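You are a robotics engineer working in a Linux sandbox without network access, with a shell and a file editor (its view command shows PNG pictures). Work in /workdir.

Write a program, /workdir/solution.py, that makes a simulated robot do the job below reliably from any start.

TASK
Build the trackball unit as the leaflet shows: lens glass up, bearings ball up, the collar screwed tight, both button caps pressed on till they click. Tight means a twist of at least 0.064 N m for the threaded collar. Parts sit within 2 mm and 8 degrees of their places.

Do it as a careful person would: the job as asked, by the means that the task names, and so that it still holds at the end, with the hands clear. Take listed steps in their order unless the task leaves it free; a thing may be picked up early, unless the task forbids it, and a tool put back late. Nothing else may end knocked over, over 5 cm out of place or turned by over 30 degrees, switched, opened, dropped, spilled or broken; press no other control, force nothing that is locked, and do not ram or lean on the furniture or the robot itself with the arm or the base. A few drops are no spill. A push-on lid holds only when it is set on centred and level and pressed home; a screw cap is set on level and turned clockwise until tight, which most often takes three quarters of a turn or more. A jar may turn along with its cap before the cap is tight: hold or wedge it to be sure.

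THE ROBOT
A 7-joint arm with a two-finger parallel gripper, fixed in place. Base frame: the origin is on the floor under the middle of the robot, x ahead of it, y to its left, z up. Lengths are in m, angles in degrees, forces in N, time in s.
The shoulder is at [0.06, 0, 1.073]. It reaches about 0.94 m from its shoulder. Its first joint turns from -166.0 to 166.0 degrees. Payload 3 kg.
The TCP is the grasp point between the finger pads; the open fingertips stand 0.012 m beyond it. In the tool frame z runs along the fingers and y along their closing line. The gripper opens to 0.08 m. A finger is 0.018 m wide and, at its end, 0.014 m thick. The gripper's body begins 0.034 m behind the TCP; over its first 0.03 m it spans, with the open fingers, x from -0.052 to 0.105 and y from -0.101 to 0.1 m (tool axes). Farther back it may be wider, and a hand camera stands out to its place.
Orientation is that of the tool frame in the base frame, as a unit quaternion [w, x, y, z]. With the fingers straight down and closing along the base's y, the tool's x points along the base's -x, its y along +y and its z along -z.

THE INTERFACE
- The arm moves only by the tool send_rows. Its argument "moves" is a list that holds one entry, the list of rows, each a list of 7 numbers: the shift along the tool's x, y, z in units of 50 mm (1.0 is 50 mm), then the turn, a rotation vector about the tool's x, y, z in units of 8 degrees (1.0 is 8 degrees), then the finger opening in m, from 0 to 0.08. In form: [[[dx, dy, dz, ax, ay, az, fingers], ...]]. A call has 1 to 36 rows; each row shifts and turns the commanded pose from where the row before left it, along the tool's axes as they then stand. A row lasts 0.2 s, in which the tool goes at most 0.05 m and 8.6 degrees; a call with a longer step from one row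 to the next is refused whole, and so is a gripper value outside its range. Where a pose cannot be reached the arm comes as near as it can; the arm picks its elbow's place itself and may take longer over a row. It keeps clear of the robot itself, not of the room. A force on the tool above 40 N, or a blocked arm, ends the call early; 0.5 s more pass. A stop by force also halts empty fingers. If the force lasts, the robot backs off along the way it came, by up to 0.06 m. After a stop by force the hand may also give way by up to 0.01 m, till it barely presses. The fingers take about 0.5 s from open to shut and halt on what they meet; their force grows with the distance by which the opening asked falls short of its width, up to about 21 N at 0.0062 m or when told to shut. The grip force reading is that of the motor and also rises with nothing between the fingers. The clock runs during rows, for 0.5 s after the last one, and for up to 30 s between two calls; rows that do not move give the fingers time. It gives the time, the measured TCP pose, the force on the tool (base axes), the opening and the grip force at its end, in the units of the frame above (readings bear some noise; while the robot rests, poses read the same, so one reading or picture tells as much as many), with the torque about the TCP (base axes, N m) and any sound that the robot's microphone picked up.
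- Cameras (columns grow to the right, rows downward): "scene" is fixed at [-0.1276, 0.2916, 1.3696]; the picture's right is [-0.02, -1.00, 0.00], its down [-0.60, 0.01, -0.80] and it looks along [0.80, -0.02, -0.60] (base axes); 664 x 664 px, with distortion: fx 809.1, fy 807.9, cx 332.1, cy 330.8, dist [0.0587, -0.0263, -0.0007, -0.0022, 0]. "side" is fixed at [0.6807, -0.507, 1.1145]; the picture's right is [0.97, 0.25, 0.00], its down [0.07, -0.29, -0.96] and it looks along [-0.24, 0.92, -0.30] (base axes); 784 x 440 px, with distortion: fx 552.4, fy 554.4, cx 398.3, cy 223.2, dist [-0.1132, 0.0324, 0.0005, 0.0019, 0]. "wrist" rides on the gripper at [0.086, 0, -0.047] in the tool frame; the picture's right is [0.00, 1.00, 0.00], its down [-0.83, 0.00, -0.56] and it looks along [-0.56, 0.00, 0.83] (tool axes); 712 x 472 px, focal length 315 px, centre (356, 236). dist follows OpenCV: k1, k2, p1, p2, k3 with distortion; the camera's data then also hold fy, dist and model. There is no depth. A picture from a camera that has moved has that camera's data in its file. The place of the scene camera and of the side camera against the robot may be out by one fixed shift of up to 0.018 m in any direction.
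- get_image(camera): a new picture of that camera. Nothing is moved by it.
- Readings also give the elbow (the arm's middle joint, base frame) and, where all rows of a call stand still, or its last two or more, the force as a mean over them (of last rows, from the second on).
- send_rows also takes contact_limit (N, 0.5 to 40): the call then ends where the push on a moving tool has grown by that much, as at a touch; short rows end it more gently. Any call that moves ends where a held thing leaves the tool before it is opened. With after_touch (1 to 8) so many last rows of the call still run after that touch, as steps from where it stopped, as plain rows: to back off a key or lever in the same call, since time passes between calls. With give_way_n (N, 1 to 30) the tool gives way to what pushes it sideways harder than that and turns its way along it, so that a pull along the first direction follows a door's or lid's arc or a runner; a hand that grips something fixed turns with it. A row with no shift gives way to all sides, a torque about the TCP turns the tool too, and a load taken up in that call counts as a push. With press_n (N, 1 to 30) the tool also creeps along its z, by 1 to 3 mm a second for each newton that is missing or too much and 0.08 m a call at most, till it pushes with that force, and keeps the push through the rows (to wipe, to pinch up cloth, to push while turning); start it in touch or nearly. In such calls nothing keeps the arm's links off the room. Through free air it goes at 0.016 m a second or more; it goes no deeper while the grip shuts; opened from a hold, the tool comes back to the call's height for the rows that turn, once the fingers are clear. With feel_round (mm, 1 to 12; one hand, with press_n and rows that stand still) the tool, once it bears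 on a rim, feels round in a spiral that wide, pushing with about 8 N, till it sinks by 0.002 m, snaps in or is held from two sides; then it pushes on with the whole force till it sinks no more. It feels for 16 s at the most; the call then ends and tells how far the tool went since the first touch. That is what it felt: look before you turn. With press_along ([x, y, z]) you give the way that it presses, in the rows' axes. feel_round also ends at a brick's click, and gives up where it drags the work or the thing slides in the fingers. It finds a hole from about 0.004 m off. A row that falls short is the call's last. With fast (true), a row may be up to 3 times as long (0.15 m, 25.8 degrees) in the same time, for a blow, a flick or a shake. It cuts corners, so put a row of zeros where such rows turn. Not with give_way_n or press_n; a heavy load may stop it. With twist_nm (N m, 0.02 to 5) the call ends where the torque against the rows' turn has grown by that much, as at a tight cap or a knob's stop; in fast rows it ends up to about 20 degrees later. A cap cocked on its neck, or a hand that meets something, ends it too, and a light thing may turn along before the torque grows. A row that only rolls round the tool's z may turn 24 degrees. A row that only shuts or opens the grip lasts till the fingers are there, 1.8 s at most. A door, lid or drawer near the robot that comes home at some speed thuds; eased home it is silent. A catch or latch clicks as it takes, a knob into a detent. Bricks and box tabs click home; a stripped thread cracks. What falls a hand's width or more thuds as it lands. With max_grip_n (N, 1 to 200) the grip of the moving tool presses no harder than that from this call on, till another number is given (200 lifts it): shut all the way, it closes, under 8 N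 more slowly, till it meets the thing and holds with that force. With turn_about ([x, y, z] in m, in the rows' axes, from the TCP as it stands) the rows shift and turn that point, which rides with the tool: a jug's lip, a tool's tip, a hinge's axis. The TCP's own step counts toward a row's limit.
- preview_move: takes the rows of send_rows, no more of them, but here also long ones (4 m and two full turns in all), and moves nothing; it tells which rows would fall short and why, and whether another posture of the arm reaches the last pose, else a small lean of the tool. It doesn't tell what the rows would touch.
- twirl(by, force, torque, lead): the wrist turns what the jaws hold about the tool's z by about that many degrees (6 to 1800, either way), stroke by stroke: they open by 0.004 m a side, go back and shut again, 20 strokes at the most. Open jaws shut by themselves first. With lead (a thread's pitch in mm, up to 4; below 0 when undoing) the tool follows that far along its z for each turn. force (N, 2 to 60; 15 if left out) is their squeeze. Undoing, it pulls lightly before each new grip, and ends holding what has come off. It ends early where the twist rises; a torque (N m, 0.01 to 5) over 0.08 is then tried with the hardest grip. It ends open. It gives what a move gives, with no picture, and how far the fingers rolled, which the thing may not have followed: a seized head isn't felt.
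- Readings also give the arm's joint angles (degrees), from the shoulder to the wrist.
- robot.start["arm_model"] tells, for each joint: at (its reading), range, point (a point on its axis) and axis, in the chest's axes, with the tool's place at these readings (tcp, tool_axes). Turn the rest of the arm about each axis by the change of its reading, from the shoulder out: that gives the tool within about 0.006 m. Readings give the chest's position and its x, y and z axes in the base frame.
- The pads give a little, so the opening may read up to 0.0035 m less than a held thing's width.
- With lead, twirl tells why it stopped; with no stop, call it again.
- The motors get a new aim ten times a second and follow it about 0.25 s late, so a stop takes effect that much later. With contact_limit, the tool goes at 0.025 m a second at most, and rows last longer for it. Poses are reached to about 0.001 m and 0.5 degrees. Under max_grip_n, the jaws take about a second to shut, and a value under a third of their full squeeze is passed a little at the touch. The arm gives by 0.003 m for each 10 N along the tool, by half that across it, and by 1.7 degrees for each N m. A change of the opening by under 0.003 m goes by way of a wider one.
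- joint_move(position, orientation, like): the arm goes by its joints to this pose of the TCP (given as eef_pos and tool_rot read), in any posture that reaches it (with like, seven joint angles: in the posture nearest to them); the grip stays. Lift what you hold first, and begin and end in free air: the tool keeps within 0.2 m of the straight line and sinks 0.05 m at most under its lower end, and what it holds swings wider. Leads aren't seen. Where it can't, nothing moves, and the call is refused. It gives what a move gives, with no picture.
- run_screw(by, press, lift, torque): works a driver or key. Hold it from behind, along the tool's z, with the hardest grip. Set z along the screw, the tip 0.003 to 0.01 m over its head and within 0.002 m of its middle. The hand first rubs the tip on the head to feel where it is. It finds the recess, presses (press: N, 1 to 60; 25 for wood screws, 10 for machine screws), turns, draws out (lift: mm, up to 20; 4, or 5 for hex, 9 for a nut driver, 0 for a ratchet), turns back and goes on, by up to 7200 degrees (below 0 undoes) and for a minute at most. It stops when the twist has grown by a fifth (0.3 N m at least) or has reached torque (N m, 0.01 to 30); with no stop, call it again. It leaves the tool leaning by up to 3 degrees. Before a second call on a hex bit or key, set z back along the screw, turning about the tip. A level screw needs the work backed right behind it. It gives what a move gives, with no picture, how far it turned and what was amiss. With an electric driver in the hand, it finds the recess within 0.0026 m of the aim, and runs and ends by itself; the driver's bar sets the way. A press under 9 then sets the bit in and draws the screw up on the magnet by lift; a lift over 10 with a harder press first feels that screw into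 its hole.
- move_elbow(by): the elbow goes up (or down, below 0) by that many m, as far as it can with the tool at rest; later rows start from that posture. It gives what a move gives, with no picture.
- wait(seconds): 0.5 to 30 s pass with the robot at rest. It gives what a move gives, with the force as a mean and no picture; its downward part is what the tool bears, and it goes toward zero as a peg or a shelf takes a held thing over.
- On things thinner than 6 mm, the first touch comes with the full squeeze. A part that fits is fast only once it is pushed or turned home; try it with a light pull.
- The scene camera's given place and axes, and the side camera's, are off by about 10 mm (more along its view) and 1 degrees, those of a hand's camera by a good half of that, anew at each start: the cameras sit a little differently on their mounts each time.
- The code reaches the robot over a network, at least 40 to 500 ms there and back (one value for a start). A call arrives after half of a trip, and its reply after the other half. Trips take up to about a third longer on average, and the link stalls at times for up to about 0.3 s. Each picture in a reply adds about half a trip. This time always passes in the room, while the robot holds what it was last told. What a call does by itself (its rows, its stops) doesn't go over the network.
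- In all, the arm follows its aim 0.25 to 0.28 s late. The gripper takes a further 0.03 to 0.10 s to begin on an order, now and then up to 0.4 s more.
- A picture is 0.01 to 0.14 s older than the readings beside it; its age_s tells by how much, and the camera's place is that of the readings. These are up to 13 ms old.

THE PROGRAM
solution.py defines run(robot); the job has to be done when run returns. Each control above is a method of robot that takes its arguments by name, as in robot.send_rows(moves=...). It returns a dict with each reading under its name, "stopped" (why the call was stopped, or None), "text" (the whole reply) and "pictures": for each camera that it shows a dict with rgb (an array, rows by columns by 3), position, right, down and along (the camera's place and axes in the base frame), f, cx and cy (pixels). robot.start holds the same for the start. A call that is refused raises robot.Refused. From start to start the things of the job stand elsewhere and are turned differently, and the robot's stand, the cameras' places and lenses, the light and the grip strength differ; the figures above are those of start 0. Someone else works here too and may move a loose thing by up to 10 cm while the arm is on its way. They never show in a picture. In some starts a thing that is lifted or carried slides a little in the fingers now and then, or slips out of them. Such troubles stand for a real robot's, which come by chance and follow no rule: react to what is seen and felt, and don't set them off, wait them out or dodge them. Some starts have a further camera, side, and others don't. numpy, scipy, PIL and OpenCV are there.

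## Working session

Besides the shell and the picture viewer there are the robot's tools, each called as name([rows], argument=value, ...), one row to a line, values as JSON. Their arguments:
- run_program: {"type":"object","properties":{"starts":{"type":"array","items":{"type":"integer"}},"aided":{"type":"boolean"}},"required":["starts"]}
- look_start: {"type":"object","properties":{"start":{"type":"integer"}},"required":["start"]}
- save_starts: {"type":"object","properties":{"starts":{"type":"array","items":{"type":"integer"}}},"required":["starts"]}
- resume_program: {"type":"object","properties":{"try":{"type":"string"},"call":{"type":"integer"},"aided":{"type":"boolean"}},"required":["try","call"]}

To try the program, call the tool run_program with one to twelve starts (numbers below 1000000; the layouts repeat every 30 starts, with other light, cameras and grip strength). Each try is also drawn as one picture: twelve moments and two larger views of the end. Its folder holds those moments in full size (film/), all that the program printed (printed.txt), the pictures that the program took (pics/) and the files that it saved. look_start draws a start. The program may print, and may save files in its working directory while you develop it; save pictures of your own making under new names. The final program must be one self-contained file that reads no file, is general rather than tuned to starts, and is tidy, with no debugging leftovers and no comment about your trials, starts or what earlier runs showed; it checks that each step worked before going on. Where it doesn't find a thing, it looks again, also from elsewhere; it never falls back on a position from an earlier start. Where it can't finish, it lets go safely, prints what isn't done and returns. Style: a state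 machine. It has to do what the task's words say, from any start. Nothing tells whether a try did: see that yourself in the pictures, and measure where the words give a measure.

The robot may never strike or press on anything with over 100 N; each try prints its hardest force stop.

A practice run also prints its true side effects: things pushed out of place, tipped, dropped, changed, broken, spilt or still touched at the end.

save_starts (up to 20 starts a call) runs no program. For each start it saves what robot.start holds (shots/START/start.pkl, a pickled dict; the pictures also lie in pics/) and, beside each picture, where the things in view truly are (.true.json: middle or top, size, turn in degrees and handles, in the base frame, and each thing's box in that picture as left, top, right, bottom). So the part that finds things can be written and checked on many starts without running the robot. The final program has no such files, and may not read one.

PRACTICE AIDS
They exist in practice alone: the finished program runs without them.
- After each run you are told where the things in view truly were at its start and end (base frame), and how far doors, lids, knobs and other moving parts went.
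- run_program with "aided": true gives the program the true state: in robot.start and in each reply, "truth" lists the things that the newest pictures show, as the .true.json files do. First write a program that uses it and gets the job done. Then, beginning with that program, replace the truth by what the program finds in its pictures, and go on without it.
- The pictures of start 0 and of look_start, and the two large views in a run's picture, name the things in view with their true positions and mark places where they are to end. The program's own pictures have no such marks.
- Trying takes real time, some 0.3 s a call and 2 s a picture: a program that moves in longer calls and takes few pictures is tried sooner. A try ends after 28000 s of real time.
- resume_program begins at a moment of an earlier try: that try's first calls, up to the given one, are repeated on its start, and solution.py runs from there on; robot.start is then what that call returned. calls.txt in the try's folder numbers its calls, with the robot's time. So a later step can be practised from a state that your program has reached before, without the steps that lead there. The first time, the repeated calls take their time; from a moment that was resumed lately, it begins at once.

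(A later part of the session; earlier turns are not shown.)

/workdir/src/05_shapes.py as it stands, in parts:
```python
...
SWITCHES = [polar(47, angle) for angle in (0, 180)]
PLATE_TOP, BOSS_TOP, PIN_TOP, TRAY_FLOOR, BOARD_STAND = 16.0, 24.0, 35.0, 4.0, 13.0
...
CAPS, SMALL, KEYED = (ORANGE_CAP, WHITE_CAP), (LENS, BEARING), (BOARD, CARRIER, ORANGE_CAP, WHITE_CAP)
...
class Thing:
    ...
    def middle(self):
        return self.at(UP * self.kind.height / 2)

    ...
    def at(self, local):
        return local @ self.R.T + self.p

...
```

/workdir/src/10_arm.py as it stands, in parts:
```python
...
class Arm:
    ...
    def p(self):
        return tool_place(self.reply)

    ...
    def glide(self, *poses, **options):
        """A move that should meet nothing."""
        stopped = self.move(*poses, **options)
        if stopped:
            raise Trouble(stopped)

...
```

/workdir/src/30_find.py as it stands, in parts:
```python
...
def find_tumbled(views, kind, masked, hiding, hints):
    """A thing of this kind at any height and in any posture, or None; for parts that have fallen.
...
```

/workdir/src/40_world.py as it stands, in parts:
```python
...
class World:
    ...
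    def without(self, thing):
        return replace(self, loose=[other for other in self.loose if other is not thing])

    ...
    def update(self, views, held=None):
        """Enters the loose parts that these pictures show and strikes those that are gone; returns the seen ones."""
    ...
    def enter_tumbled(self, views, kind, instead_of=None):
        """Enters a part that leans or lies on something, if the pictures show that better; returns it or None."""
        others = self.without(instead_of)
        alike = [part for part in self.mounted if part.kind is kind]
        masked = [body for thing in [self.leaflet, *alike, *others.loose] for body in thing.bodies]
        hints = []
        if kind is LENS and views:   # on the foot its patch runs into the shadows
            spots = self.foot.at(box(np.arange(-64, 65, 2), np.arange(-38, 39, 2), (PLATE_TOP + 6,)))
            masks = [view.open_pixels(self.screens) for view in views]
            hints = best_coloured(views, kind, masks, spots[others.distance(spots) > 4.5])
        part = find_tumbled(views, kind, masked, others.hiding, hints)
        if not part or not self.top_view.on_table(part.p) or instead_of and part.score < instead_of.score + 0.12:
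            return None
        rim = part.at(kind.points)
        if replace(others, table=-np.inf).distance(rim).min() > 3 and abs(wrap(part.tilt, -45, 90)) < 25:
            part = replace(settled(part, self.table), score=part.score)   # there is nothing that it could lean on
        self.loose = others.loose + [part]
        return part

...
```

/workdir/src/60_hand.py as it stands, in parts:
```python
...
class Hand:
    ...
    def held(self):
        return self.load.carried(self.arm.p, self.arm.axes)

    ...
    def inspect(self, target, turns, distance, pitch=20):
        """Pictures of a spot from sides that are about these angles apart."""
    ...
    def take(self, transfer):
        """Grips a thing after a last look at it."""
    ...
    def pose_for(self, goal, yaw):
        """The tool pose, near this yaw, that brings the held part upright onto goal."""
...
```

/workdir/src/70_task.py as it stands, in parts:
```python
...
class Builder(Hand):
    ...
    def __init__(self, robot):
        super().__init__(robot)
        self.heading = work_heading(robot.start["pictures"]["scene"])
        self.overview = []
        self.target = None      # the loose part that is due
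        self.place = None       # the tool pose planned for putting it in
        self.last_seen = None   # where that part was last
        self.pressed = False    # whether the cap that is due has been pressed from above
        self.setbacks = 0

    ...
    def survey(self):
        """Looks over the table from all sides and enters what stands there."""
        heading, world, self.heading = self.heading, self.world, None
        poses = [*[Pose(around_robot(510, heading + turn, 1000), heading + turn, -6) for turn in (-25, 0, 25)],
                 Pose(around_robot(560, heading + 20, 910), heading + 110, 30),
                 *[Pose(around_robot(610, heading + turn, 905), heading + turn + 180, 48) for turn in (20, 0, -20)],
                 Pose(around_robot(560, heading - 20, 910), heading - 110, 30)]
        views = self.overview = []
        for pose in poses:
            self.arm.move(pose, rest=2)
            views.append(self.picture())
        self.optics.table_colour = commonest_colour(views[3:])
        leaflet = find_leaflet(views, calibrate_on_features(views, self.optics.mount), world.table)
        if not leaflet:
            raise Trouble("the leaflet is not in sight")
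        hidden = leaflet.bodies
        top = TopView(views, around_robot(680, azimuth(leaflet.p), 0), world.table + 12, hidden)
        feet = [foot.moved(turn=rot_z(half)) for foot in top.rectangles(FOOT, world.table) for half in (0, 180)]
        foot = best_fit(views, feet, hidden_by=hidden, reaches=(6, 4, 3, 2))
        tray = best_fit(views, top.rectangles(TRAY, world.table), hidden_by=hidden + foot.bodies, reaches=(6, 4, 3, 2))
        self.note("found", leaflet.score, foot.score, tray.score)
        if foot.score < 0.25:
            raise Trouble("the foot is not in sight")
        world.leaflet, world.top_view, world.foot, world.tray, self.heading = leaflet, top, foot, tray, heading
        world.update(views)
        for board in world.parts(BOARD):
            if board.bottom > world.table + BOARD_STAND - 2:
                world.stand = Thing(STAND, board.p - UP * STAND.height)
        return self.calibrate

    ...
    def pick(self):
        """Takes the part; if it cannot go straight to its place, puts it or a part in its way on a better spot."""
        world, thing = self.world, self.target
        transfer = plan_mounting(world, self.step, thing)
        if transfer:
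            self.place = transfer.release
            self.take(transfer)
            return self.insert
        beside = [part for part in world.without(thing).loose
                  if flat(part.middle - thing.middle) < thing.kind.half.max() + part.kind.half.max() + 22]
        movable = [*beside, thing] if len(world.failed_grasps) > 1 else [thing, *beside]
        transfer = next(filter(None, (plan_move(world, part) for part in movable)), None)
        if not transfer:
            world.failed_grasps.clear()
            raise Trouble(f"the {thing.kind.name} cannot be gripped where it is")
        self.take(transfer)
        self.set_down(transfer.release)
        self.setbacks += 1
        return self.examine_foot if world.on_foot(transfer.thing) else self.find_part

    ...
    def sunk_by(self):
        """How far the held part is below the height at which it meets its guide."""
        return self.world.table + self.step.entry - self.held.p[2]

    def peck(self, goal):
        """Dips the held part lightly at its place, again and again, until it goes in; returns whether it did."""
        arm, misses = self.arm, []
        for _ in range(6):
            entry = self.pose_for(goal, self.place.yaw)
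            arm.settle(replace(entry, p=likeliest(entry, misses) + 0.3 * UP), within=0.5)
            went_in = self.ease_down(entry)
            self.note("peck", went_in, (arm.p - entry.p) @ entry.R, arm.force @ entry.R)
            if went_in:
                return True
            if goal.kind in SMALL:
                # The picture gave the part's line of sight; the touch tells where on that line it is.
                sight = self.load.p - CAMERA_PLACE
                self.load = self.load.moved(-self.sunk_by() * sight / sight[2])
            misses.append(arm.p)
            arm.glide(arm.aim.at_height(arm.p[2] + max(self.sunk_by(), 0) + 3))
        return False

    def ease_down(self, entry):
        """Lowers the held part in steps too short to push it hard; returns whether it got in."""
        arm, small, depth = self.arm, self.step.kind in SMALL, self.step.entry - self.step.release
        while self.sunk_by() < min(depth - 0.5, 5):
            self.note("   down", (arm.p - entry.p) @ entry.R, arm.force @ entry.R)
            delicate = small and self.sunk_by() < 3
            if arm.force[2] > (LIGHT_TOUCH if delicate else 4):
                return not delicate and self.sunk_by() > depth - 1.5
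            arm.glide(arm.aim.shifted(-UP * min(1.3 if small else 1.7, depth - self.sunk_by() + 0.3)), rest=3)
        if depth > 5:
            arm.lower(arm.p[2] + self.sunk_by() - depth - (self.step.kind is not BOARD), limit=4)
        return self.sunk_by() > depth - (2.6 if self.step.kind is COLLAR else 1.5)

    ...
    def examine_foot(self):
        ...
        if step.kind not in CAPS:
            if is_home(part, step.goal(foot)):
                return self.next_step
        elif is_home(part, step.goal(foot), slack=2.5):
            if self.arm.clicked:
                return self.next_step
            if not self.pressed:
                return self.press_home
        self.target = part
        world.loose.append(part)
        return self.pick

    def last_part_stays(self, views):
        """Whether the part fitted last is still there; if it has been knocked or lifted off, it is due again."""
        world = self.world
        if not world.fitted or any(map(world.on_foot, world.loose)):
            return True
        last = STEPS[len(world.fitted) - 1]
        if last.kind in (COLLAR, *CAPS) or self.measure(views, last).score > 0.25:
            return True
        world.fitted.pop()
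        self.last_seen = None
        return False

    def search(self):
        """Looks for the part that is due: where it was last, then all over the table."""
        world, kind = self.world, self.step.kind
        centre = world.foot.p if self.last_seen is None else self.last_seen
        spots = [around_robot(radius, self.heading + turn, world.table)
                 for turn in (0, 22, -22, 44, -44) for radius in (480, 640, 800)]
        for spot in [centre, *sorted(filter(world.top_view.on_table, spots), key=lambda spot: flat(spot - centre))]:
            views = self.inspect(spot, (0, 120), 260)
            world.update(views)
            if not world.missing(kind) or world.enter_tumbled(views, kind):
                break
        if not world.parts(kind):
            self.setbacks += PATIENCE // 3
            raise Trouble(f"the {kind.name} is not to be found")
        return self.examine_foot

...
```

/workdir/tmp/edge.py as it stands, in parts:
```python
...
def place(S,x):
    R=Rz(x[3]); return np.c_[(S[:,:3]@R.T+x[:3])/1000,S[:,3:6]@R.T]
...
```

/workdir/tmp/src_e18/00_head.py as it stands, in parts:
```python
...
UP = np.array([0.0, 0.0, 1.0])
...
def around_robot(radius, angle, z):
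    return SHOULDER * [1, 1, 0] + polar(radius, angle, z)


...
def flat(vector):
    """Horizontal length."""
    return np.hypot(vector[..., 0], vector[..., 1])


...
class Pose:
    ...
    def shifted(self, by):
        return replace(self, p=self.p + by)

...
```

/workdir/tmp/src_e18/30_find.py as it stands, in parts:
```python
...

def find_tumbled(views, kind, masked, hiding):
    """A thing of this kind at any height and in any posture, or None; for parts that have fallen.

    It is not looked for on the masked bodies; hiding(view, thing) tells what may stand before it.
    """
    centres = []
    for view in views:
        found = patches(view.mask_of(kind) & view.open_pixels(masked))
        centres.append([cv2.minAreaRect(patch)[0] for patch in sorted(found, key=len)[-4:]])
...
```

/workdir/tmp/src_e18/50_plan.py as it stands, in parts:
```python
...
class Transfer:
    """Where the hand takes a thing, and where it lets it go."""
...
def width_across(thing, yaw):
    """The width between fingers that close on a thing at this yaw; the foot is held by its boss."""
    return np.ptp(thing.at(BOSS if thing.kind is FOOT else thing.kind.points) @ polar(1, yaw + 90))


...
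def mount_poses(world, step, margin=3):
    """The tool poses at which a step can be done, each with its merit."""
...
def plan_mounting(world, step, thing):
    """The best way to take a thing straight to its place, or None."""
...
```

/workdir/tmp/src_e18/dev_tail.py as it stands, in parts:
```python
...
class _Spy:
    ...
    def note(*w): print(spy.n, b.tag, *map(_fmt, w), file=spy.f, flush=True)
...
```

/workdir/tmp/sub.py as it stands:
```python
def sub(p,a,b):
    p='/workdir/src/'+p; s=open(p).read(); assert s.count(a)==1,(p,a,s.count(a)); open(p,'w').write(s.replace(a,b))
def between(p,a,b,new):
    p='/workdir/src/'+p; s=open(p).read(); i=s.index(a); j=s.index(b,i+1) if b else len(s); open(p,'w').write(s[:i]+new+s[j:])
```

```bash
cd /workdir && cat src/dev_tail.py; cat tmp/drops.py; cat tmp/sub.py; cat tmp/t39.py; cat tmp/t16.py; cat tmp/lens_old.txt | head -40
```

```text
# ======== development only
import pickle, time, io, base64, traceback, os
KINDS = {k.name: k for k in (FOOT, TRAY, STAND, LEAFLET, *PARTS)}
class _P(pickle.Pickler):
    def persistent_id(self, o): return o.name if isinstance(o, Kind) else None
    def reducer_override(self, o):
        if isinstance(o, type) and o.__name__ in ('Thing','World','Pose','Transfer','Optics','TopView'): return (str, (o.__name__,))
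        if type(o).__name__ in ('Thing','World','Pose','Transfer','Optics','TopView'): return (dict, (dict(_cls=type(o).__name__, **o.__dict__),))
        return NotImplemented
class _U(pickle.Unpickler):
    def persistent_load(self, n): return KINDS[n]
def _rebuild(o, memo):
    if isinstance(o, dict):
        if id(o) in memo: return memo[id(o)]
        d = {k: _rebuild(v, memo) for k, v in o.items() if k != '_cls'}
        if '_cls' in o:
            x = object.__new__(globals()[o['_cls']]); x.__dict__.update({'failed_grasps': [], **d} if o['_cls'] == 'World' else d); memo[id(o)] = x; return x
        return d
    if isinstance(o, (list, tuple)): return type(o)(_rebuild(v, memo) for v in o)
    return o
def _dumps(o):
    f = io.BytesIO(); _P(f).dump(o); return f.getvalue()
def _loads(b): return _rebuild(_U(io.BytesIO(b)).load(), {})
def _fmt(w):
    if isinstance(w, (float, np.floating)): return f'{w:.2f}'
    if isinstance(w, np.ndarray): return str(w.round(2).tolist())
    return str(w)
class _Spy:
    def __init__(s, robot): s.r = robot; s.n = CALL0; s.start = robot.start; s.Refused = robot.Refused; s.pics = []; s.truth = {}; s.b = None; s.step = -1; s.rng = np.random.default_rng(int(robot.start['pictures']['scene']['rgb'].sum()) if not RESUME else 1); s.drops = set(s.rng.choice(10, FAULTS, replace=False, p=np.array(WEIGHTS) / sum(WEIGHTS)).tolist()); s.f = open('dev.log', 'w'); s.c = open('calls.log', 'w')
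    def __getattr__(s, name):
        def call(**k):
            b = s.b; step = len(b.world.fitted) if hasattr(b, 'world') else 0; drop = False
            if step != s.step: s.step = step; s.since = s.n
            if FAULTS and s.n - s.since > 420: raise KeyboardInterrupt
            if name == 'send_rows' and b.tag.startswith('insert') and b.load and step in s.drops and len(k['moves'][0]) > 6:
                s.drops.remove(step); rows = k['moves'][0]; drop = True
                i = len(rows) - 1 if s.rng.random() < 0.3 else int(s.rng.integers(4, len(rows)))
                rows = rows[:i] + [r[:6] + [min(b.arm.width + 9, 80) / 1000] for r in rows[i:i + 2]]; k = dict(k, moves=[rows])
            d = getattr(s.r, name)(**k); s.n += 1
            if drop: d['stopped'] = f'DROP at row {i}'
            if name == 'get_image':
                b = s.b; pic = dict(d['pictures'][k['camera']]); rgb = pic.pop('rgb')
                s.pics.append(dict(call=s.n, tag=b.tag, pic=pic, png=cv2.imencode('.webp', rgb[:, :, ::-1], [cv2.IMWRITE_WEBP_QUALITY, 101])[1].tobytes(), opening=b.arm.width, reply={a: b.arm.reply[a] for a in ('eef_pos','tool_rot','grip_width')}, truth=d.get('truth'), mount=b.optics.mount.copy(), table_colour=b.optics.table_colour, known=_dumps((replace(b.world, top_view=None), b.load))))
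            else:
                ex = [l for l in d['text'].split('\n') if not l.split(':')[0] in ('time_s','eef_pos','tool_rot','wrist_force','wrist_torque','grip_width','finger_force','joint angles','elbow','chest position','chest axes',"joints allow a turn about the tool's z of")]
                print(s.n, s.b.tag, len(k.get('moves', [[]])[0]), {a: v for a, v in k.items() if a not in ('moves', 'max_grip_n')}, d['time_s'], (np.array(d['eef_pos'])*1000).round(1).tolist(), d['wrist_force'], d['wrist_torque'], d['grip_width'], d['finger_force'], 'j', [round(d['joint angles'][j]) for j in (2, 4, 5)], ex, file=s.c, flush=True)
            if d.get('truth'): s.last = d['truth']
            return d
        return call
def run(robot):
    spy = _Spy(robot); t0 = time.time(); c0 = time.process_time()
    b = object.__new__(Builder); spy.b = b; b.tag = ''
    def note(*w): print(spy.n, b.tag, *map(_fmt, w), file=spy.f, flush=True)
    if RESUME:
        b.robot = spy; b.arm = Arm(spy); st = _loads(base64.b64decode(RESUME)); b.arm.__dict__.update(st.pop('_arm')); first = st.pop('_state'); b.__dict__.update(st); b.overview = []
    else:
        b.__init__(spy); first = 'find_work'
    b.note = note; snaps = {}
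    def wrap_state(name):
        f = getattr(b, name)
        def g():
            k = len(b.world.fitted); b.tag = f'{name}:{STEPS[k].kind.name if k < len(STEPS) else "end"}{k}'
            st = {a: v for a, v in b.__dict__.items() if a not in ('robot', 'arm', 'overview') and not callable(v)}
            st['world'] = replace(b.world, top_view=None); st['_arm'] = {a: v for a, v in b.arm.__dict__.items() if a not in ('robot', 'reply')}; st['_state'] = name
            snaps[spy.n] = _dumps(st); note(f'>> t={b.arm.reply["time_s"]} real={time.time()-t0:.0f} cpu={time.process_time()-c0:.0f}')
            try: return f()
            except Trouble as e: note('TROUBLE', e); raise
            except Exception as e: note('TROUBLE CRASH', traceback.format_exc()[-900:]); raise
        g.__name__ = name; setattr(b, name, g)
    for name in STATES: wrap_state(name)
    def spy_on(name):
        f = getattr(b, name)
        def g(*a, **k):
            old = b.load; r = f(*a, **k)
            if name == 'refit': note(' refit', r.kind.name, 'd', r.p - a[1].p, wrap(r.yaw - a[1].yaw), 's', r.score)
            elif b.load: note(' ' + name, b.load.p, b.load.R[:2, 2] * 57.3, b.load.yaw, 's', b.load.score, 'w', b.arm.width)
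            return r
        setattr(b, name, g)
    for name in ('refit', 'take', 'check_load'): spy_on(name)
    try: b.run(getattr(b, first))
    except BaseException: print(traceback.format_exc()[-1500:])
    note('END', f'real={time.time()-t0:.0f}')
    pickle.dump(dict(pics=spy.pics, snaps=snaps, top=_dumps(b.world.top_view)), open('log.pkl', 'wb'))
# drops.py RUN: what became of each dropped part
exec(open('/workdir/tmp/dev.py').read())
import re
NM={'board':'board','carrier':'carrier','lens':'lens','bearing':'ball bearing','ball':'red ball','collar':'collar','orange cap':'cap','white cap':'cap'}
AB={'find_part':'f','pick':'p','insert':'i','release':'r','next_step':'OK','recover':'R','put_aside':'a','examine_foot':'x','search':'s','place_foot':'','tighten':'t','press_home':'h','give_up':'GIVEUP','finish':'','find_work':'W','survey':'','calibrate':'','nudge':'n','clear_way':'c'}
for d in sorted(glob.glob(f'/workdir/runs/{sys.argv[1]}*')):
    log=open(d+'/dev.log').read().split('\n'); L=pickle.load(open(d+'/log.pkl','rb'))['pics']
    steps={}
    for l in log:
        m=re.match(r'(\d+) (\w+):([a-z ]+)(\d+) (.*)',l)
        if not m: continue
        c,st,kind,k,rest=m.groups(); e=steps.setdefault(int(k),dict(kind=kind,seq='',c0=int(c),tr=[],drop=[])); e['c1']=int(c)
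        if rest.startswith('>>'): e['seq']+=AB.get(st,'?')
        if rest.startswith('TROUBLE'):
            if 'DROP' in rest or 'left' in rest: e['drop'].append(int(c)); e['seq']+='[D]' if 'DROP' in rest else '[slip]'
            else: e['seq']+='!'; e['tr'].append(c+' '+re.sub(r'the |stopped in row \d+: ','',rest[8:])[:30])
    print(d[14:],log[-2].split()[0],'DONE' if 'built' in open(d+'/printed.txt').read() else 'FAILED')
    for k,e in steps.items():
        if e['seq'].lstrip('W') in ('fpirOK','fpitrOK','','pxfpirOK','xfpirOK','fpfpirOK'): continue
        where=''
        for c in e['drop'][:2]:
            for l in L:
                if l['call']>c and l['truth']:
                    w=_loads(l['known'])[0]
                    if not w.foot: continue
                    known=[t.middle for t in w.loose+w.mounted if NM[t.kind.name]==NM[e['kind']]]
                    T=[t for t in l['truth'] if NM[e['kind']] in t['name'] and all(flat(np.array(t['centre'])*1000-p)>4 for p in known)]
                    if T: where+=f" @{c} {w.foot.local(np.array(T[0]['centre'])*1000).round().astype(int).tolist()} tilt {T[0]['tilt']}"; break
        print('   ',e['kind']+str(k),f"{e['c0']}+{e['c1']-e['c0']}",e['seq'][:70],where,'|'.join(e['tr'][:4]))
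def sub(p,a,b):
    p='/workdir/src/'+p; s=open(p).read(); assert s.count(a)==1,(p,a,s.count(a)); open(p,'w').write(s.replace(a,b))
def between(p,a,b,new):
    p='/workdir/src/'+p; s=open(p).read(); i=s.index(a); j=s.index(b,i+1) if b else len(s); open(p,'w').write(s[:i]+new+s[j:])
# t39.py run:c0-c1 ... : update + enter_tumbled on these pictures, against the truth
exec(open('/workdir/tmp/dev.py').read())
NM={'board':'board','carrier':'carrier','lens':'lens','bearing':'ball bearing','ball':'red ball','collar':'collar','orange cap':'cap','white cap':'cap'}
cache={}
for a in sys.argv[1:]:
    run,cs=a.split(':'); c0,c1=map(int,cs.split('-')); P=cache[run]=cache.get(run) or pics(run)
    V=[P[c] for c in P if c0<=c<=c1]; w=V[0].world; kind=STEPS[len(w.fitted)].kind; t0=time.time()
    w.top_view=_loads(pickle.load(open(glob.glob(f'/workdir/runs/{run}*/log.pkl')[0],'rb'))['top'])
    def show(p):
        if not p: return 'none'
        T=min((t for v in V for t in v.truth if NM[kind.name] in t['name']),key=lambda t:flat(np.array(t['centre'])*1000-p.middle))
        return f"[err {np.linalg.norm(p.middle-np.array(T['centre'])*1000):.1f} tilt {p.tilt:.0f}/{T['tilt']} s {p.score:.2f}]"
    s=[p for p in w.update(V) if p.kind is kind]; w.loose=[p for p in w.loose if p.kind is not kind]
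    print(a,kind.name,len(V),'update',[show(p) for p in s],'tumbled',show(w.enter_tumbled(V,kind)),f'{time.time()-t0:.0f}s')
# replays every find_part of the runs; prints what it makes of the target against the truth
exec(open('/workdir/tmp/dev.py').read())
import copy
NM={'board':'board','carrier':'carrier','lens':'lens','bearing':'ball bearing','ball':'red ball','collar':'collar','orange cap':'cap','white cap':'cap'}
only=sys.argv[2:] 
for d in sorted(glob.glob(f'/workdir/runs/{sys.argv[1]}*')):
    P=pics(d.split('/')[-1]); groups=[]; out=[]
    for c,v in P.items():
        if v.tag.startswith('find_part'):
            key=(v.tag,[tuple(t.p) for t in v.world.loose])
            if groups and groups[-1][0]==key and c-groups[-1][1][-1]<=4: groups[-1][1].append(c)
            else: groups.append((key,[c]))
    for _,cs in groups:
        V=[P[c] for c in cs]; w=V[0].world; kind=STEPS[len(w.fitted)].kind
        if only and kind.name not in only: continue
        thing=min(w.parts(kind),key=lambda t:(t.tilt>10,flat(t.p-w.foot.p)))
        seen=[n for n in w.update(V) if n.kind is kind and flat(n.middle-thing.middle)<25]
        T=[t for v in V for t in v.truth if NM[kind.name] in t['name']]
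        if not T: out.append(f'{cs[0]}:{kind.name} notruth'); continue
        t=min(T,key=lambda t:flat(np.array(t['centre'])*1000-thing.middle))
        if not seen: out.append(f'[{cs[0]} {kind.name} NONE true tilt {t["tilt"]} d {flat(np.array(t["centre"])*1000-thing.middle):.0f}]'); continue
        e=np.linalg.norm(seen[0].middle-np.array(t['centre'])*1000); bad=e>1.7 or abs(seen[0].tilt-t['tilt'])>6
        out.append(f'[{cs[0]} {kind.name} e {e:.1f} tilt {seen[0].tilt:.0f}/{t["tilt"]} s {seen[0].score:.2f}{" BAD" if bad else ""}]' if bad or t['tilt']>5 else f'{kind.name[:3]}{seen[0].score*100:.0f}')
    print(d[-2:],' '.join(out),flush=True)
Traceback (most recent call last):
  File "/workdir/tmp/t16.py", line 17, in <module>
    seen=[n for n in w.update(V) if n.kind is kind and flat(n.middle-thing.middle)<25]
                     ~~~~~~~~^^^
  File "/workdir/src/40_world.py", line 116, in update
    found = [new for new in found if self.top_view.on_table(new.p)]
                                     ^^^^^^^^^^^^^^^^^^^^^^
AttributeError: 'NoneType' object has no attribute 'on_table'
```

```bash
cd /workdir && cat tmp/dev.py; cat tmp/e19.py; ls tmp/src_*; du -sh runs; df -h . | tail -1; ls runs | awk -F_ '{print $1}' | uniq -c
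```

```text
import glob,pickle,sys,time
for _f in sorted(glob.glob('/workdir/src/[0-9]*.py')): exec(compile(open(_f).read(),_f,'exec'))
np.set_printoptions(precision=2,suppress=True,linewidth=200)
def load(run,mount=None):
    L=pickle.load(open(f'/workdir/runs/{run}/log.pkl','rb')); m=Optics() if mount is None else mount
    V=[View(l['pic'],m,l.get('opening',80)) for l in L]
    T={}
    for l in L:
        for t in l['truth'] or []: T[(t['name'],tuple(t['centre']))]=t
    return L,V,m,list(T.values())
SURVEYS=[f.split('/')[3] for f in sorted(glob.glob('/workdir/runs/01[45]_*/log.pkl'))]
def draw(view,things,crop=None,size=480,fingers=False):
    im=view.rgb[:,:,::-1].copy()
    if crop is None: A=np.array([[1.,0,0],[0,1,0]]); out=im
    else:
        c=view.project(things[0].middle); k=size/2/crop; A=np.array([[k,0,size/2-k*c[0]],[0,k,size/2-k*c[1]]]); out=cv2.warpAffine(im,A,(size,size),flags=cv2.INTER_CUBIC)
    B=[t.at(b) for t in things for b,_ in t.kind.outline]
    if fingers: B+=[b@view.tool_axes.T+view.tcp for b in finger_bodies(view.opening)]
    for b in B:
        for u in view.project(silhouette(view,b,2.5)[0]):
            u=A@[*u,1]
            if abs(u).max()<3000: cv2.circle(out,tuple((u*16).astype(int)),14,(255,0,255),-1,cv2.LINE_AA,4)
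    return out
def sheet(ims,n,name='a'):
    ims=list(ims)
    while len(ims)%n: ims.append(ims[0]*0)
    cv2.imwrite(f'/workdir/tmp/{name}.png',np.vstack([np.hstack(ims[i:i+n]) for i in range(0,len(ims),n)]))
CALL0=0
exec(open('/workdir/src/dev_tail.py').read())
def fake(pic,opening):
    A=Rotation.from_matrix(np.array([pic['right'],pic['down'],pic['along']]).T).as_matrix()@CAMERA_AXES.T; q=Rotation.from_matrix(A).as_quat()
    return dict(eef_pos=np.array(pic['position'])-A@CAMERA_PLACE/1000,tool_rot=[q[3],*q[:3]],grip_width=opening/1000)
def pics(run):
    L=pickle.load(open(glob.glob(f'/workdir/runs/{run}*/log.pkl')[0],'rb'))['pics']; out={}
    for l in L:
        rgb=cv2.imdecode(np.frombuffer(l['png'],np.uint8),1)[:,:,::-1]
        v=View(dict(l['pic'],rgb=rgb),l.get('reply') or fake(l['pic'],l['opening']),Optics(l['mount'].copy(),l['table_colour'])); v.tag=l['tag']; v.truth=l['truth']; v.world,v.load=_loads(l['known']); out[l['call']]=v
    return out
def crop(v,at,half=60,size=360,things=(),label=''):
    im=v.rgb[:,:,::-1].copy(); c=v.project(np.array(at,float)); k=size/2/half; A=np.array([[k,0,size/2-k*c[0]],[0,k,size/2-k*c[1]]]); out=cv2.warpAffine(im,A,(size,size),flags=cv2.INTER_CUBIC)
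    for b in [t.at(b) for t in things for b,_ in t.kind.outline]:
        for u in v.project(silhouette(v,b,2.5)[0]):
            u=A@[*u,1]
            if abs(u).max()<3000: cv2.circle(out,tuple((u*16).astype(int)),12,(255,0,255),-1,cv2.LINE_AA,4)
    cv2.putText(out,label,(4,16),0,.55,(0,0,255),2); return out
exec(open('/workdir/tmp/sub.py').read())
sub('05_shapes.py','''def ivory(level, red, blue):
    """Warm white, judged against the light that falls round it."""
    around = cv2.resize(ndimage.median_filter(level[6::12, 6::12], 13), level.shape[::-1])
    return (level > 1.15 * np.clip(around, 0.65, 1)) & (abs(blue + 0.06) < 0.045) & (abs(red - 0.04) < 0.04)
''','''def surroundings(level, stride):
    """The brightness that prevails round each pixel."""
    return cv2.resize(ndimage.median_filter(level[stride // 2::stride, stride // 2::stride], 13), level.shape[::-1])


def ivory(level, red, blue):
    bright = level > 1.15 * np.clip(surroundings(level, 12), 0.65, 1)
    return bright & (abs(blue + 0.06) < 0.045) & (abs(red - 0.04) < 0.04)


def glassy(level, red, blue):
    return (level > 0.22) & (blue - red > 0.12) & (red > -0.55) & (abs(blue - 0.1) < 0.15)


def black_or_glassy(level, red, blue):
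    black = (level < np.clip(0.6 * surroundings(level, 7), 0.1, 0.36)) & (red > -0.55)
    return black | glassy(level, red, blue)
''')
sub('05_shapes.py','''LENS = simple_kind("lens", lathe((5.7, 0), (5.9, 1), (5.9, 13)), DARK,
                   lambda level, red, blue: (red > -0.55) & ((level < 0.36) | (red < -0.15) & (blue < 0.25)),
                   [(circle(4.27, 13), BRIGHT)])''','''LENS = simple_kind("lens", lathe((5.7, 0), (5.9, 1), (5.9, 13)), DARK, black_or_glassy, [(circle(4.27, 13), BRIGHT)])''')
sub('05_shapes.py','''PARTS = (BOARD''','''SOCKET = simple_kind("socket", box((-4, 4), (-10, 10), (0,)), DARK, None)   # in the underside of a cap
PARTS = (BOARD''')
between('30_find.py','def top_vote','def agreement','''def glass_shows(view, lens, z=LENS.height):
    """Whether the end of a lens that is at this height in it looks like glass."""
    return sample(glassy(*view.colours), view.project(lens.at(circle(1.5, z)))).mean() > 0.4


def top_vote(view, thing):
    """Positive where a picture shows that a part's top is at the end at which it is taken to be, else negative."""
    toward = view.camera()[0] - thing.middle
    facing = toward @ thing.R[:, 2] / np.linalg.norm(toward)
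    if thing.kind is BEARING:
        top, bottom = (sample(view.colours[0], view.project(thing.at(sphere(1.4, z)))).std() for z in (14.2, -2.2))
        return (top - bottom) * max(0.5 - abs(facing), 0) / (toward @ toward)
    near_end = thing.kind.height * (facing > 0)
    if thing.kind is LENS:
        is_top = glass_shows(view, thing, near_end)
    else:
        is_top = fit([view], Thing(SOCKET, thing.at(UP * near_end), thing.R), SLIGHTLY, (3, 2)).score < 0.5
    return (1 if is_top == (facing > 0) else -1) * max(abs(facing) - 0.25, 0) / (toward @ toward)


def right_way_up(views, thing, hidden_by):
    """A part whose ends have a like outline, turned end for end if the pictures show its top at the other end."""
    if thing.kind not in (*SMALL, *CAPS):
        return thing
    votes = [top_vote(view, thing) for view in views if patch_match(view, thing, view.open_pixels(hidden_by))]
    if thing.kind is BEARING and abs(thing.tilt - 90) > 60:
        votes = [90 - thing.tilt]   # it cannot stand on its ball
    if sum(votes) >= 0:
        return thing
    length = 12 if thing.kind is BEARING else thing.kind.height
    return replace(thing, p=thing.at(UP * length), R=thing.R @ rot_y(180))


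''')
sub('30_find.py','found.append(right_way_up(views, thing, hidden_by) if kind in SMALL else thing)','found.append(right_way_up(views, thing, hidden_by))')
sub('30_find.py','best = right_way_up(views, thing, hidden_by) if kind in SMALL else thing','best = right_way_up(views, thing, hidden_by)')
sub('60_hand.py','''SLIGHTLY = freedoms([(3, 0, 0), (0, 3, 0)], [(0, 0, 3)])
''','')
sub('25_fit.py','''UPRIGHT = freedoms''','''SLIGHTLY = freedoms([(3, 0, 0), (0, 3, 0)], [(0, 0, 3)])
UPRIGHT = freedoms''')
between('30_find.py','def find_tumbled','    leans = [','''def crossings(views, kind, masks):
    """Points at which the rays to patches of a kind's colour meet."""
    centres = [[cv2.minAreaRect(patch)[0] for patch in sorted(patches(view.mask_of(kind) & mask), key=len)[-4:]]
               for view, mask in zip(views, masks)]
    pairs = [(views[i], views[j], np.array([a]), np.array([b]))
             for i, j in itertools.combinations(range(len(views)), 2) for a in centres[i] for b in centres[j]]
    if not pairs:
        return []
    points, misses, _ = triangulate(pairs, None)
    near = np.min([np.linalg.norm(points - view.camera()[0], axis=1) for view in views], axis=0) < 350
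    return list(points[near & (abs(misses) < 12) & (abs(points[:, 2] - NOMINAL_TABLE - 40) < 42)])


def best_coloured(views, kind, masks, spots):
    """The few of these spots that most have a kind's colour, in the pictures whose masks show them."""
    def blurred(view, mask):
        return sample(cv2.blur(mask.astype(np.float32), (13, 13)), view.project(spots))

    share = (sum(blurred(view, view.mask_of(kind) & mask) for view, mask in zip(views, masks))
             / (0.7 + sum(map(blurred, views, masks))))
    best = []
    while len(best) < 3 and share.max() > 0.4:
        best.append(spots[share.argmax()])
        share[flat(spots - best[-1]) < 8] = 0
    return best


def find_tumbled(views, kind, masked, hiding, hints):
    """A thing of this kind at any height and in any posture, or None; for parts that have fallen.

    It is not looked for on the masked bodies; hiding(view, thing) tells what may stand before it.
    """
    masks = [view.open_pixels(masked) for view in views]
''')
sub('30_find.py','''    for point in sorted(points, key=lambda point: -filled(placed(point, np.eye(3))))[:2]:
''','''    for point in sorted(crossings(views, kind, masks), key=lambda point: -filled(placed(point, np.eye(3))))[:2] + hints:
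''')
sub('40_world.py','''        part = find_tumbled(views, kind, masked, others.hiding)
''','''        hints = []
        if kind is LENS and views:   # on the foot its patch runs into the shadows
            spots = self.foot.at(box(np.arange(-64, 65, 2), np.arange(-38, 39, 2), (PLATE_TOP + 6,)))
            masks = [view.open_pixels(self.screens) for view in views]
            hints = best_coloured(views, kind, masks, spots[others.distance(spots) > 4.5])
        part = find_tumbled(views, kind, masked, others.hiding, hints)
''')
sub('70_task.py','''        self.note("seen", seen.within''','''        if step.kind is LENS and not any(glass_shows(view, seen) for view in views):
            seen.score = 0.0   # the empty bore has the same outline
        self.note("seen", seen.within''')
sub('70_task.py','key=lambda thing: (thing.tilt > 10, flat(thing.p - world.foot.p)))','key=lambda thing: flat(thing.p - world.foot.p) + 500 * (\n            thing.tilt > 10 and not world.on_foot(thing)))')
sub('10_arm.py','''        return bool(self.move(self.aim.shifted(UP * (z - self.p[2])), shift=2.5, contact_limit=limit))
''','''        drop = self.p[2] - z
        stages = [self.aim.shifted(UP * (left - drop)) for left in (4.5, 3, 1.5) if left < drop - 1]
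        return bool(self.move(*stages, self.aim.shifted(-UP * drop), shift=2.5, contact_limit=limit))
''')
tmp/src_020:
00_head.py
05_shapes.py
10_arm.py
20_view.py
25_fit.py
30_find.py
40_world.py
50_plan.py
60_hand.py
70_task.py
dev_survey.py
dev_tail.py

tmp/src_023:
00_head.py
05_shapes.py
10_arm.py
20_view.py
25_fit.py
30_find.py
40_world.py
50_plan.py
60_hand.py
70_task.py
dev_survey.py
dev_tail.py

tmp/src_e16:
00_head.py
05_shapes.py
10_arm.py
20_view.py
25_fit.py
30_find.py
40_world.py
50_plan.py
60_hand.py
70_task.py
dev_survey.py
dev_tail.py

tmp/src_e18:
00_head.py
05_shapes.py
10_arm.py
20_view.py
25_fit.py
30_find.py
40_world.py
50_plan.py
60_hand.py
70_task.py
dev_survey.py
dev_tail.py

tmp/src_e2:
00_head.py
05_shapes.py
10_arm.py
20_view.py
25_fit.py
30_find.py
40_world.py
50_plan.py
60_hand.py
70_task.py
dev_survey.py
dev_tail.py
4.5G	runs
/dev/vda        252G  6.4G   75G   8% /
      1 003
      1 004
      1 005
      1 006
      1 007
      1 008
      1 009
      1 010
      1 011
      1 012
      1 013
      2 014
     12 015
      1 016
      1 017
      2 018
      2 019
      4 020
     12 021
      1 022
     12 023
      1 025
      1 027
      2 028
     11 029
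      2 030
      2 031
     12 032
```

```bash
cd /workdir && cp -r src tmp/src_e19 && cat > tmp/e20.py <<'EOF'
exec(open('/workdir/tmp/sub.py').read())
sub('30_find.py','SLIGHTLY, (3, 2)).score < 0.5','SLIGHTLY, (3, 2)).score < 0.25')
between('30_find.py','def best_coloured','def find_tumbled','')
sub('30_find.py','def find_tumbled(views, kind, masked, hiding, hints):','def find_tumbled(views, kind, masked, hiding):')
sub('30_find.py','[:2] + hints:','[:2]:')
between('40_world.py','        hints = []\n','        if not part or not self.top_view','        part = find_tumbled(views, kind, masked, others.hiding)\n')
between('70_task.py','        spots = [around_robot(radius, self.heading','            world.update(views)\n            if not world.missing','''        spots = [around_robot(radius, self.heading + turn, world.table)
                 for turn in (0, 22, -22, 44, -44) for radius in (480, 640, 800)]
        spots = sorted(filter(world.top_view.on_table, spots), key=lambda spot: flat(spot - centre))
        wings = [world.foot.at(0.8 * at + UP * PLATE_TOP) for at in SWITCHES if kind in SMALL]
        looks = [(centre, (0, 120), 260), *[(wing, (0, 90, 180), 140, 0) for wing in wings],
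                 *[(spot, (0, 120), 260) for spot in spots]]
        for look in looks:
            views = self.inspect(*look)
''')
sub('70_task.py','''"""Looks for the part that is due: where it was last, then all over the table."""''','''"""Looks for the part that is due: where it was last, closely on the dark foot, then all over the table."""''')
sub('70_task.py','''        self.target = part
        world.loose.append(part)
        return self.pick
''','''        self.target = part
        world.loose.append(part)
        cocked = step.kind in SMALL and flat(part.p - step.goal(foot).p) < 3.5 and part.bottom < foot.p[2] + step.entry
        return self.reseat if cocked and not self.pressed else self.pick
''')
sub('70_task.py','''    def last_part_stays''','''    def reseat(self):
        """Rights a lens or a bearing that sits cocked in its hole; a pull on it would lift the carrier."""
        arm, step, part, foot = self.arm, self.step, self.target, self.world.foot
        self.pressed = True
        grasp = self.place.shifted(UP * max(0, part.middle[2] - 1 - step.goal(foot, step.release).p[2] - step.tips))
        self.take(Transfer(part, grasp, width_across(part, grasp.yaw) + 7, self.place))
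        goal = step.goal(foot, self.held.p[2] - foot.p[2])
        arm.glide(self.pose_for(goal, grasp.yaw), shift=0.7, turn=2, rest=2)
        self.ease_down()
        return self.release

    def last_part_stays''')
sub('70_task.py','went_in = self.ease_down(entry)','went_in = self.ease_down()')
sub('70_task.py','def ease_down(self, entry):','def ease_down(self):')
sub('70_task.py','''self.note("   down", (arm.p - entry.p) @ entry.R, arm.force @ entry.R)''','''self.note("   down", self.sunk_by(), arm.force @ arm.axes)''')
EOF
python3 tmp/e20.py && sed -i "s/'nudge':'n'/'nudge':'n','reseat':'e'/" tmp/drops.py && grep -n "bearing" runs/032_start97/dev.log | sed -n 1,200p | grep -n -A14 "DROP" | cut -c1-190 | head -60
```

```text
84:157:215 insert:bearing5 TROUBLE DROP at row 30
85-158:215 recover:bearing5 >> t=454.1 real=494 cpu=53
86-159:217 examine_foot:bearing5 >> t=456.4 real=496 cpu=53
87-160:223 examine_foot:bearing5  refit foot d [0.0, 0.03, 0.0] -0.05 s 0.83
88-161:223 examine_foot:bearing5 foot [0.0, 0.03, 0.0] -0.05 0.83
89-162:223 examine_foot:bearing5  refit bearing d [-0.35, -0.3, 0.54] 0.01 s 0.34
90-163:223 examine_foot:bearing5  refit bearing d [-0.05, -0.06, -3.95] 0.01 s 0.00
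91-164:223 examine_foot:bearing5  refit bearing d [-0.0, -0.03, -0.13] -0.02 s 0.25
92-165:223 examine_foot:bearing5  refit bearing d [0.06, 0.25, -1.92] -0.03 s 0.18
93-166:223 examine_foot:bearing5 seen [0.42, -0.2, 0.54] 0.51 0.01 0.34
94-167:223 place_foot:bearing5 >> t=467.8 real=509 cpu=55
95-168:223 find_part:bearing5 >> t=467.8 real=509 cpu=55
96-169:231 find_part:bearing5 target []
97-170:231 pick:bearing5 >> t=496.3 real=531 cpu=58
98-171:234 pick:bearing5  refit bearing d [0.21, 0.28, 0.0] 4.46 s 0.61
```

```bash
cd /workdir && cat > tmp/e21.py <<'EOF'
exec(open('/workdir/tmp/sub.py').read())
sub('70_task.py','''        cocked = step.kind in SMALL and flat(part.p - step.goal(foot).p) < 3.5 and part.bottom < foot.p[2] + step.entry
        return self.reseat if cocked and not self.pressed else self.pick
''','''        return self.pick
''')
between('70_task.py','    def reseat','    def last_part_stays','''    def reseat(self):
        """Rights a lens or a bearing that sits cocked in its hole; a pull on it would lift the carrier."""
        arm, step, part, foot = self.arm, self.step, self.target, self.world.foot
        self.pressed = True
        place = max(mount_poses(self.world.without(part), step), key=lambda entry: entry[0])[1]
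        grasp = place.shifted((part.at(UP * 8.5) - step.goal(foot).p) * [1, 1, 0])
        self.take(Transfer(part, grasp, width_across(part, grasp.yaw) + 7, place))
        arm.glide(self.pose_for(step.goal(foot, self.held.p[2] - foot.p[2]), grasp.yaw), shift=0.7, turn=2, rest=2)
        self.ease_down()
        return self.release

''')
sub('70_task.py','''        transfer = plan_mounting(world, self.step, thing)
''','''        if thing.kind in SMALL and not self.pressed and thing.tilt < 30:
            entry = self.step.goal(world.foot, self.step.entry).p
            if flat(thing.p - entry) < 3.5 and thing.p[2] < entry[2]:
                return self.reseat
        transfer = plan_mounting(world, self.step, thing)
''')
sub('70_task.py','''# whether the cap that is due has been pressed from above''','''# whether the part that is due has been pressed on once more''')
EOF
python3 tmp/e21.py && python3 mk.py 032_start97 231 && grep -n "^23[0-9] \|^24[0-9] " runs/032_start97/dev.log | cut -c1-170 | head -20
```

```text
1709186
169:231 find_part:bearing5 target []
170:231 pick:bearing5 >> t=496.3 real=531 cpu=58
171:234 pick:bearing5  refit bearing d [0.21, 0.28, 0.0] 4.46 s 0.61
172:237 pick:bearing5  take [-5.64, 0.2, 17.74] [25.85, -1.42] 11.84 s 0.61 w 8.50
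173:239 pick:bearing5  load 0.75 True [1.4, 0.0, 1.18] 162.50
174:242 pick:bearing5  load again 0.55 True [-0.93, -0.0, -1.96] 145.09
175:242 pick:bearing5  check_load [-6.57, 0.2, 15.77] [32.77, -1.4] 12.88 s 0.55 w 8.50
176:246 examine_foot:bearing5 >> t=526.7 real=563 cpu=61
```

resume_program(try="runs/032_start97", call=231, aided=true)

```text
start 97: the program ran to its end; ended at 756 s after 140 calls; force stops 0; side effects: none; picture: runs/033_start97/film.png
truly, at the start (base frame, m): weighted foot middle [0.553, 0.527, 0.757], turned -115.0 degrees; blue sensor board middle [0.363, 0.679, 0.755], turned -22.0 degrees; bearing carrier middle [0.781, 0.234, 0.747], turned 131.0 degrees; lens barrel middle [0.516, 0.381, 0.747], turned -32.0 degrees; ball bearing unit middle [0.464, 0.628, 0.752], turned -29.0 degrees; ball bearing unit middle [0.427, 0.459, 0.748], turned 98.0 degrees; ball bearing unit middle [0.456, 0.706, 0.748], turned 139.0 degrees; red ball middle [0.58, 0.374, 0.757], turned 139.0 degrees; threaded collar middle [0.65, 0.419, 0.766], turned 58.0 degrees; button cap middle [0.601, 0.295, 0.746], turned -180.0 degrees; button cap middle [0.684, 0.491, 0.746], turned -101.0 degrees
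truly, at the end (base frame, m): weighted foot middle [0.553, 0.528, 0.757], turned -115.0 degrees; blue sensor board middle [0.553, 0.528, 0.766], turned -115.0 degrees; bearing carrier middle [0.552, 0.528, 0.772], turned -115.0 degrees; lens barrel middle [0.552, 0.527, 0.775], turned -33.0 degrees; ball bearing unit middle [0.564, 0.522, 0.782], turned -35.0 degrees; ball bearing unit middle [0.551, 0.541, 0.782], turned 91.0 degrees; ball bearing unit middle [0.541, 0.52, 0.782], turned 121.0 degrees; red ball middle [0.552, 0.528, 0.801], turned 138.0 degrees; threaded collar middle [0.553, 0.528, 0.782], turned 57.0 degrees; button cap middle [0.573, 0.57, 0.763], turned -115.0 degrees; button cap middle [0.533, 0.485, 0.763], turned -115.0 degrees; leaflet middle [0.71, 0.681, 0.873], turned -45.0 degrees; small parts tray middle [0.374, 0.632, 0.746], turned -42.0 degrees
The trackball unit is built.
```

```bash
cd /workdir && head -30 runs/033_start97/dev.log | cut -c1-170; head -16 runs/033_start97/calls.log | cut -c1-170; FAULTS=4 python3 mk.py
```

```text
231 pick:bearing5 >> t=496.4 real=0 cpu=0
231 reseat:bearing5 >> t=496.4 real=0 cpu=0
234 reseat:bearing5  refit bearing d [-0.1, 0.23, 0.0] 3.65 s 0.54
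237 reseat:bearing5  take [-4.99, -0.49, 17.54] [16.24, 3.49] 27.95 s 0.54 w 8.90
238 release:bearing5 >> t=508.8 real=14 cpu=0
241 release:bearing5 foot [-0.08, -0.26, 0.0] -0.15 0.80
241 release:bearing5  refit bearing d [-0.11, 0.19, -0.73] -0.04 s 0.89
241 release:bearing5  refit bearing d [0.0, 0.0, 0.0] 0.00 s 0.17
241 release:bearing5  refit bearing d [-0.03, 0.05, 0.05] 0.01 s 0.22
241 release:bearing5  refit bearing d [-0.14, 0.22, 0.16] -0.01 s 0.53
241 release:bearing5 seen [-0.13, -0.18, -0.73] 0.44 -0.04 0.89
241 next_step:bearing5 >> t=511.5 real=17 cpu=1
241 find_part:ball6 >> t=511.5 real=17 cpu=1
245 find_part:ball6 target [(np.float64(0.7712600628780106), np.float64(0.0))]
245 pick:ball6 >> t=519.4 real=23 cpu=2
249 pick:ball6  refit ball d [0.04, -0.24, 0.0] -2.85 s 0.78
252 pick:ball6  take [-0.02, -0.05, 20.44] [-0.2, 0.16] -122.62 s 0.78 w 32.70
252 insert:ball6 >> t=532.7 real=31 cpu=2
254 insert:ball6  load 0.40 False [0.33, 0.02, -0.08] 179.68
254 insert:ball6  check_load [0.31, -0.03, 20.36] [-0.28, 0.16] -122.62 s 0.40 w 32.70
254 insert:ball6  refit carrier d [-0.72, -0.35, 0.0] 0.17 s 0.92
257 insert:ball6    down -0.11 [-0.07, 0.21, 0.13]
258 insert:ball6    down 1.89 [0.3, 0.13, 0.34]
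259 insert:ball6    down 2.79 [-0.02, -0.3, -0.03]
260 insert:ball6    down 3.29 [0.12, -0.05, -1.88]
261 insert:ball6 peck True [-0.2, -0.17, 3.49] [0.11, 0.23, -4.25]
261 release:ball6 >> t=547.4 real=49 cpu=3
264 release:ball6 foot [-0.01, 0.25, 0.0] 0.22 0.90
264 release:ball6  refit ball d [-0.21, 0.23, -0.36] -0.07 s 0.76
264 release:ball6  refit ball d [-0.22, 0.23, -2.84] -0.08 s 0.76
232 reseat:bearing5 1 {} 497.4 [556.9, 493.0, 846.7] [-0.3, -0.4, -0.5] [-0.01, 0.0, 0.03] 0.008 0.1 j [23, 6, 42] []
233 reseat:bearing5 18 {} 501.8 [538.2, 518.1, 813.7] [-0.6, 0.1, -0.1] [0.0, 0.0, 0.02] 0.018 0.1 j [27, -28, 49] ['mean force: [0.14, 0.39, 0.3]']
235 reseat:bearing5 1 {} 503.1 [537.9, 517.2, 808.4] [-0.2, -0.4, -0.7] [0.02, 0.02, -0.01] 0.018 0.0 j [27, -28, 49] []
236 reseat:bearing5 8 {'contact_limit': 4} 505.3 [538.6, 517.0, 793.2] [0.2, -0.5, 0.6] [0.0, -0.04, -0.02] 0.018 0.1 j [26, -28, 48] []
237 reseat:bearing5 1 {} 506.6 [538.7, 516.8, 793.6] [-0.2, -0.8, 0.9] [-0.05, 0.01, -0.02] 0.0089 19.6 j [26, -28, 48] ['mean force: [0.03, -0.04, 0.4]']
238 reseat:bearing5 8 {} 508.8 [540.4, 519.0, 794.2] [1.2, -0.4, -0.4] [-0.02, -0.01, 0.02] 0.0088 19.1 j [27, -23, 67] ['mean force: [1.09, -0.45, -0.19]']
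239 release:bearing5 1 {} 509.8 [540.4, 519.0, 794.3] [0.9, -0.8, 0.1] [0.0, 0.02, 0.0] 0.0145 0.1 j [27, -23, 67] ['mean force: [0.33, 0.04, -0.16]']
240 release:bearing5 5 {} 511.5 [539.6, 519.8, 815.6] [-0.3, 0.3, 0.2] [-0.02, -0.01, 0.03] 0.0145 0.0 j [27, -22, 69] ['mean force: [0.15, -0.16, 0.14]']
242 find_part:ball6 10 {} 514.7 [599.9, 387.1, 844.0] [-0.2, 0.2, -0.8] [0.0, 0.0, 0.0] 0.0145 0.0 j [27, -21, 77] ['mean force: [0.09, -0.34, 0.08]']
244 find_part:ball6 18 {} 519.4 [566.5, 393.2, 841.1] [0.0, 0.2, 1.0] [-0.02, 0.0, -0.02] 0.0145 0.1 j [35, -52, 58] ['mean force: [-0.01, -0.15, 0.12]']
246 pick:ball6 1 {} 521.3 [566.4, 393.2, 841.2] [0.9, -0.3, 0.3] [0.0, 0.0, 0.01] 0.0145 0.1 j [35, -52, 58] []
247 pick:ball6 14 {} 524.9 [579.6, 374.1, 810.3] [-0.4, 0.0, -0.5] [-0.01, 0.0, 0.0] 0.0454 0.1 j [30, -31, 42] ['mean force: [-0.04, -0.15, -0.34]']
248 pick:ball6 5 {'contact_limit': 6} 526.5 [580.3, 374.5, 796.8] [0.2, -0.1, -0.5] [-0.04, 0.0, -0.01] 0.0454 0.2 j [29, -31, 41] ['mean force: [0.18, -0.01, -0.17]']
250 pick:ball6 1 {} 527.8 [580.0, 374.4, 791.7] [0.9, -0.3, 0.7] [0.04, 0.01, 0.03] 0.0454 0.0 j [29, -32, 40] []
251 pick:ball6 14 {'contact_limit': 4} 531.3 [579.3, 374.2, 760.4] [1.0, -0.6, 0.0] [-0.01, 0.04, 0.01] 0.0454 0.0 j [27, -33, 37] []
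252 pick:ball6 1 {} 532.7 [579.3, 374.2, 760.6] [-0.6, -1.0, 0.6] [-0.03, -0.01, -0.04] 0.0327 13.7 j [27, -33, 37] ['mean force: [0.11, -0.02, 0.06]']
108974
```

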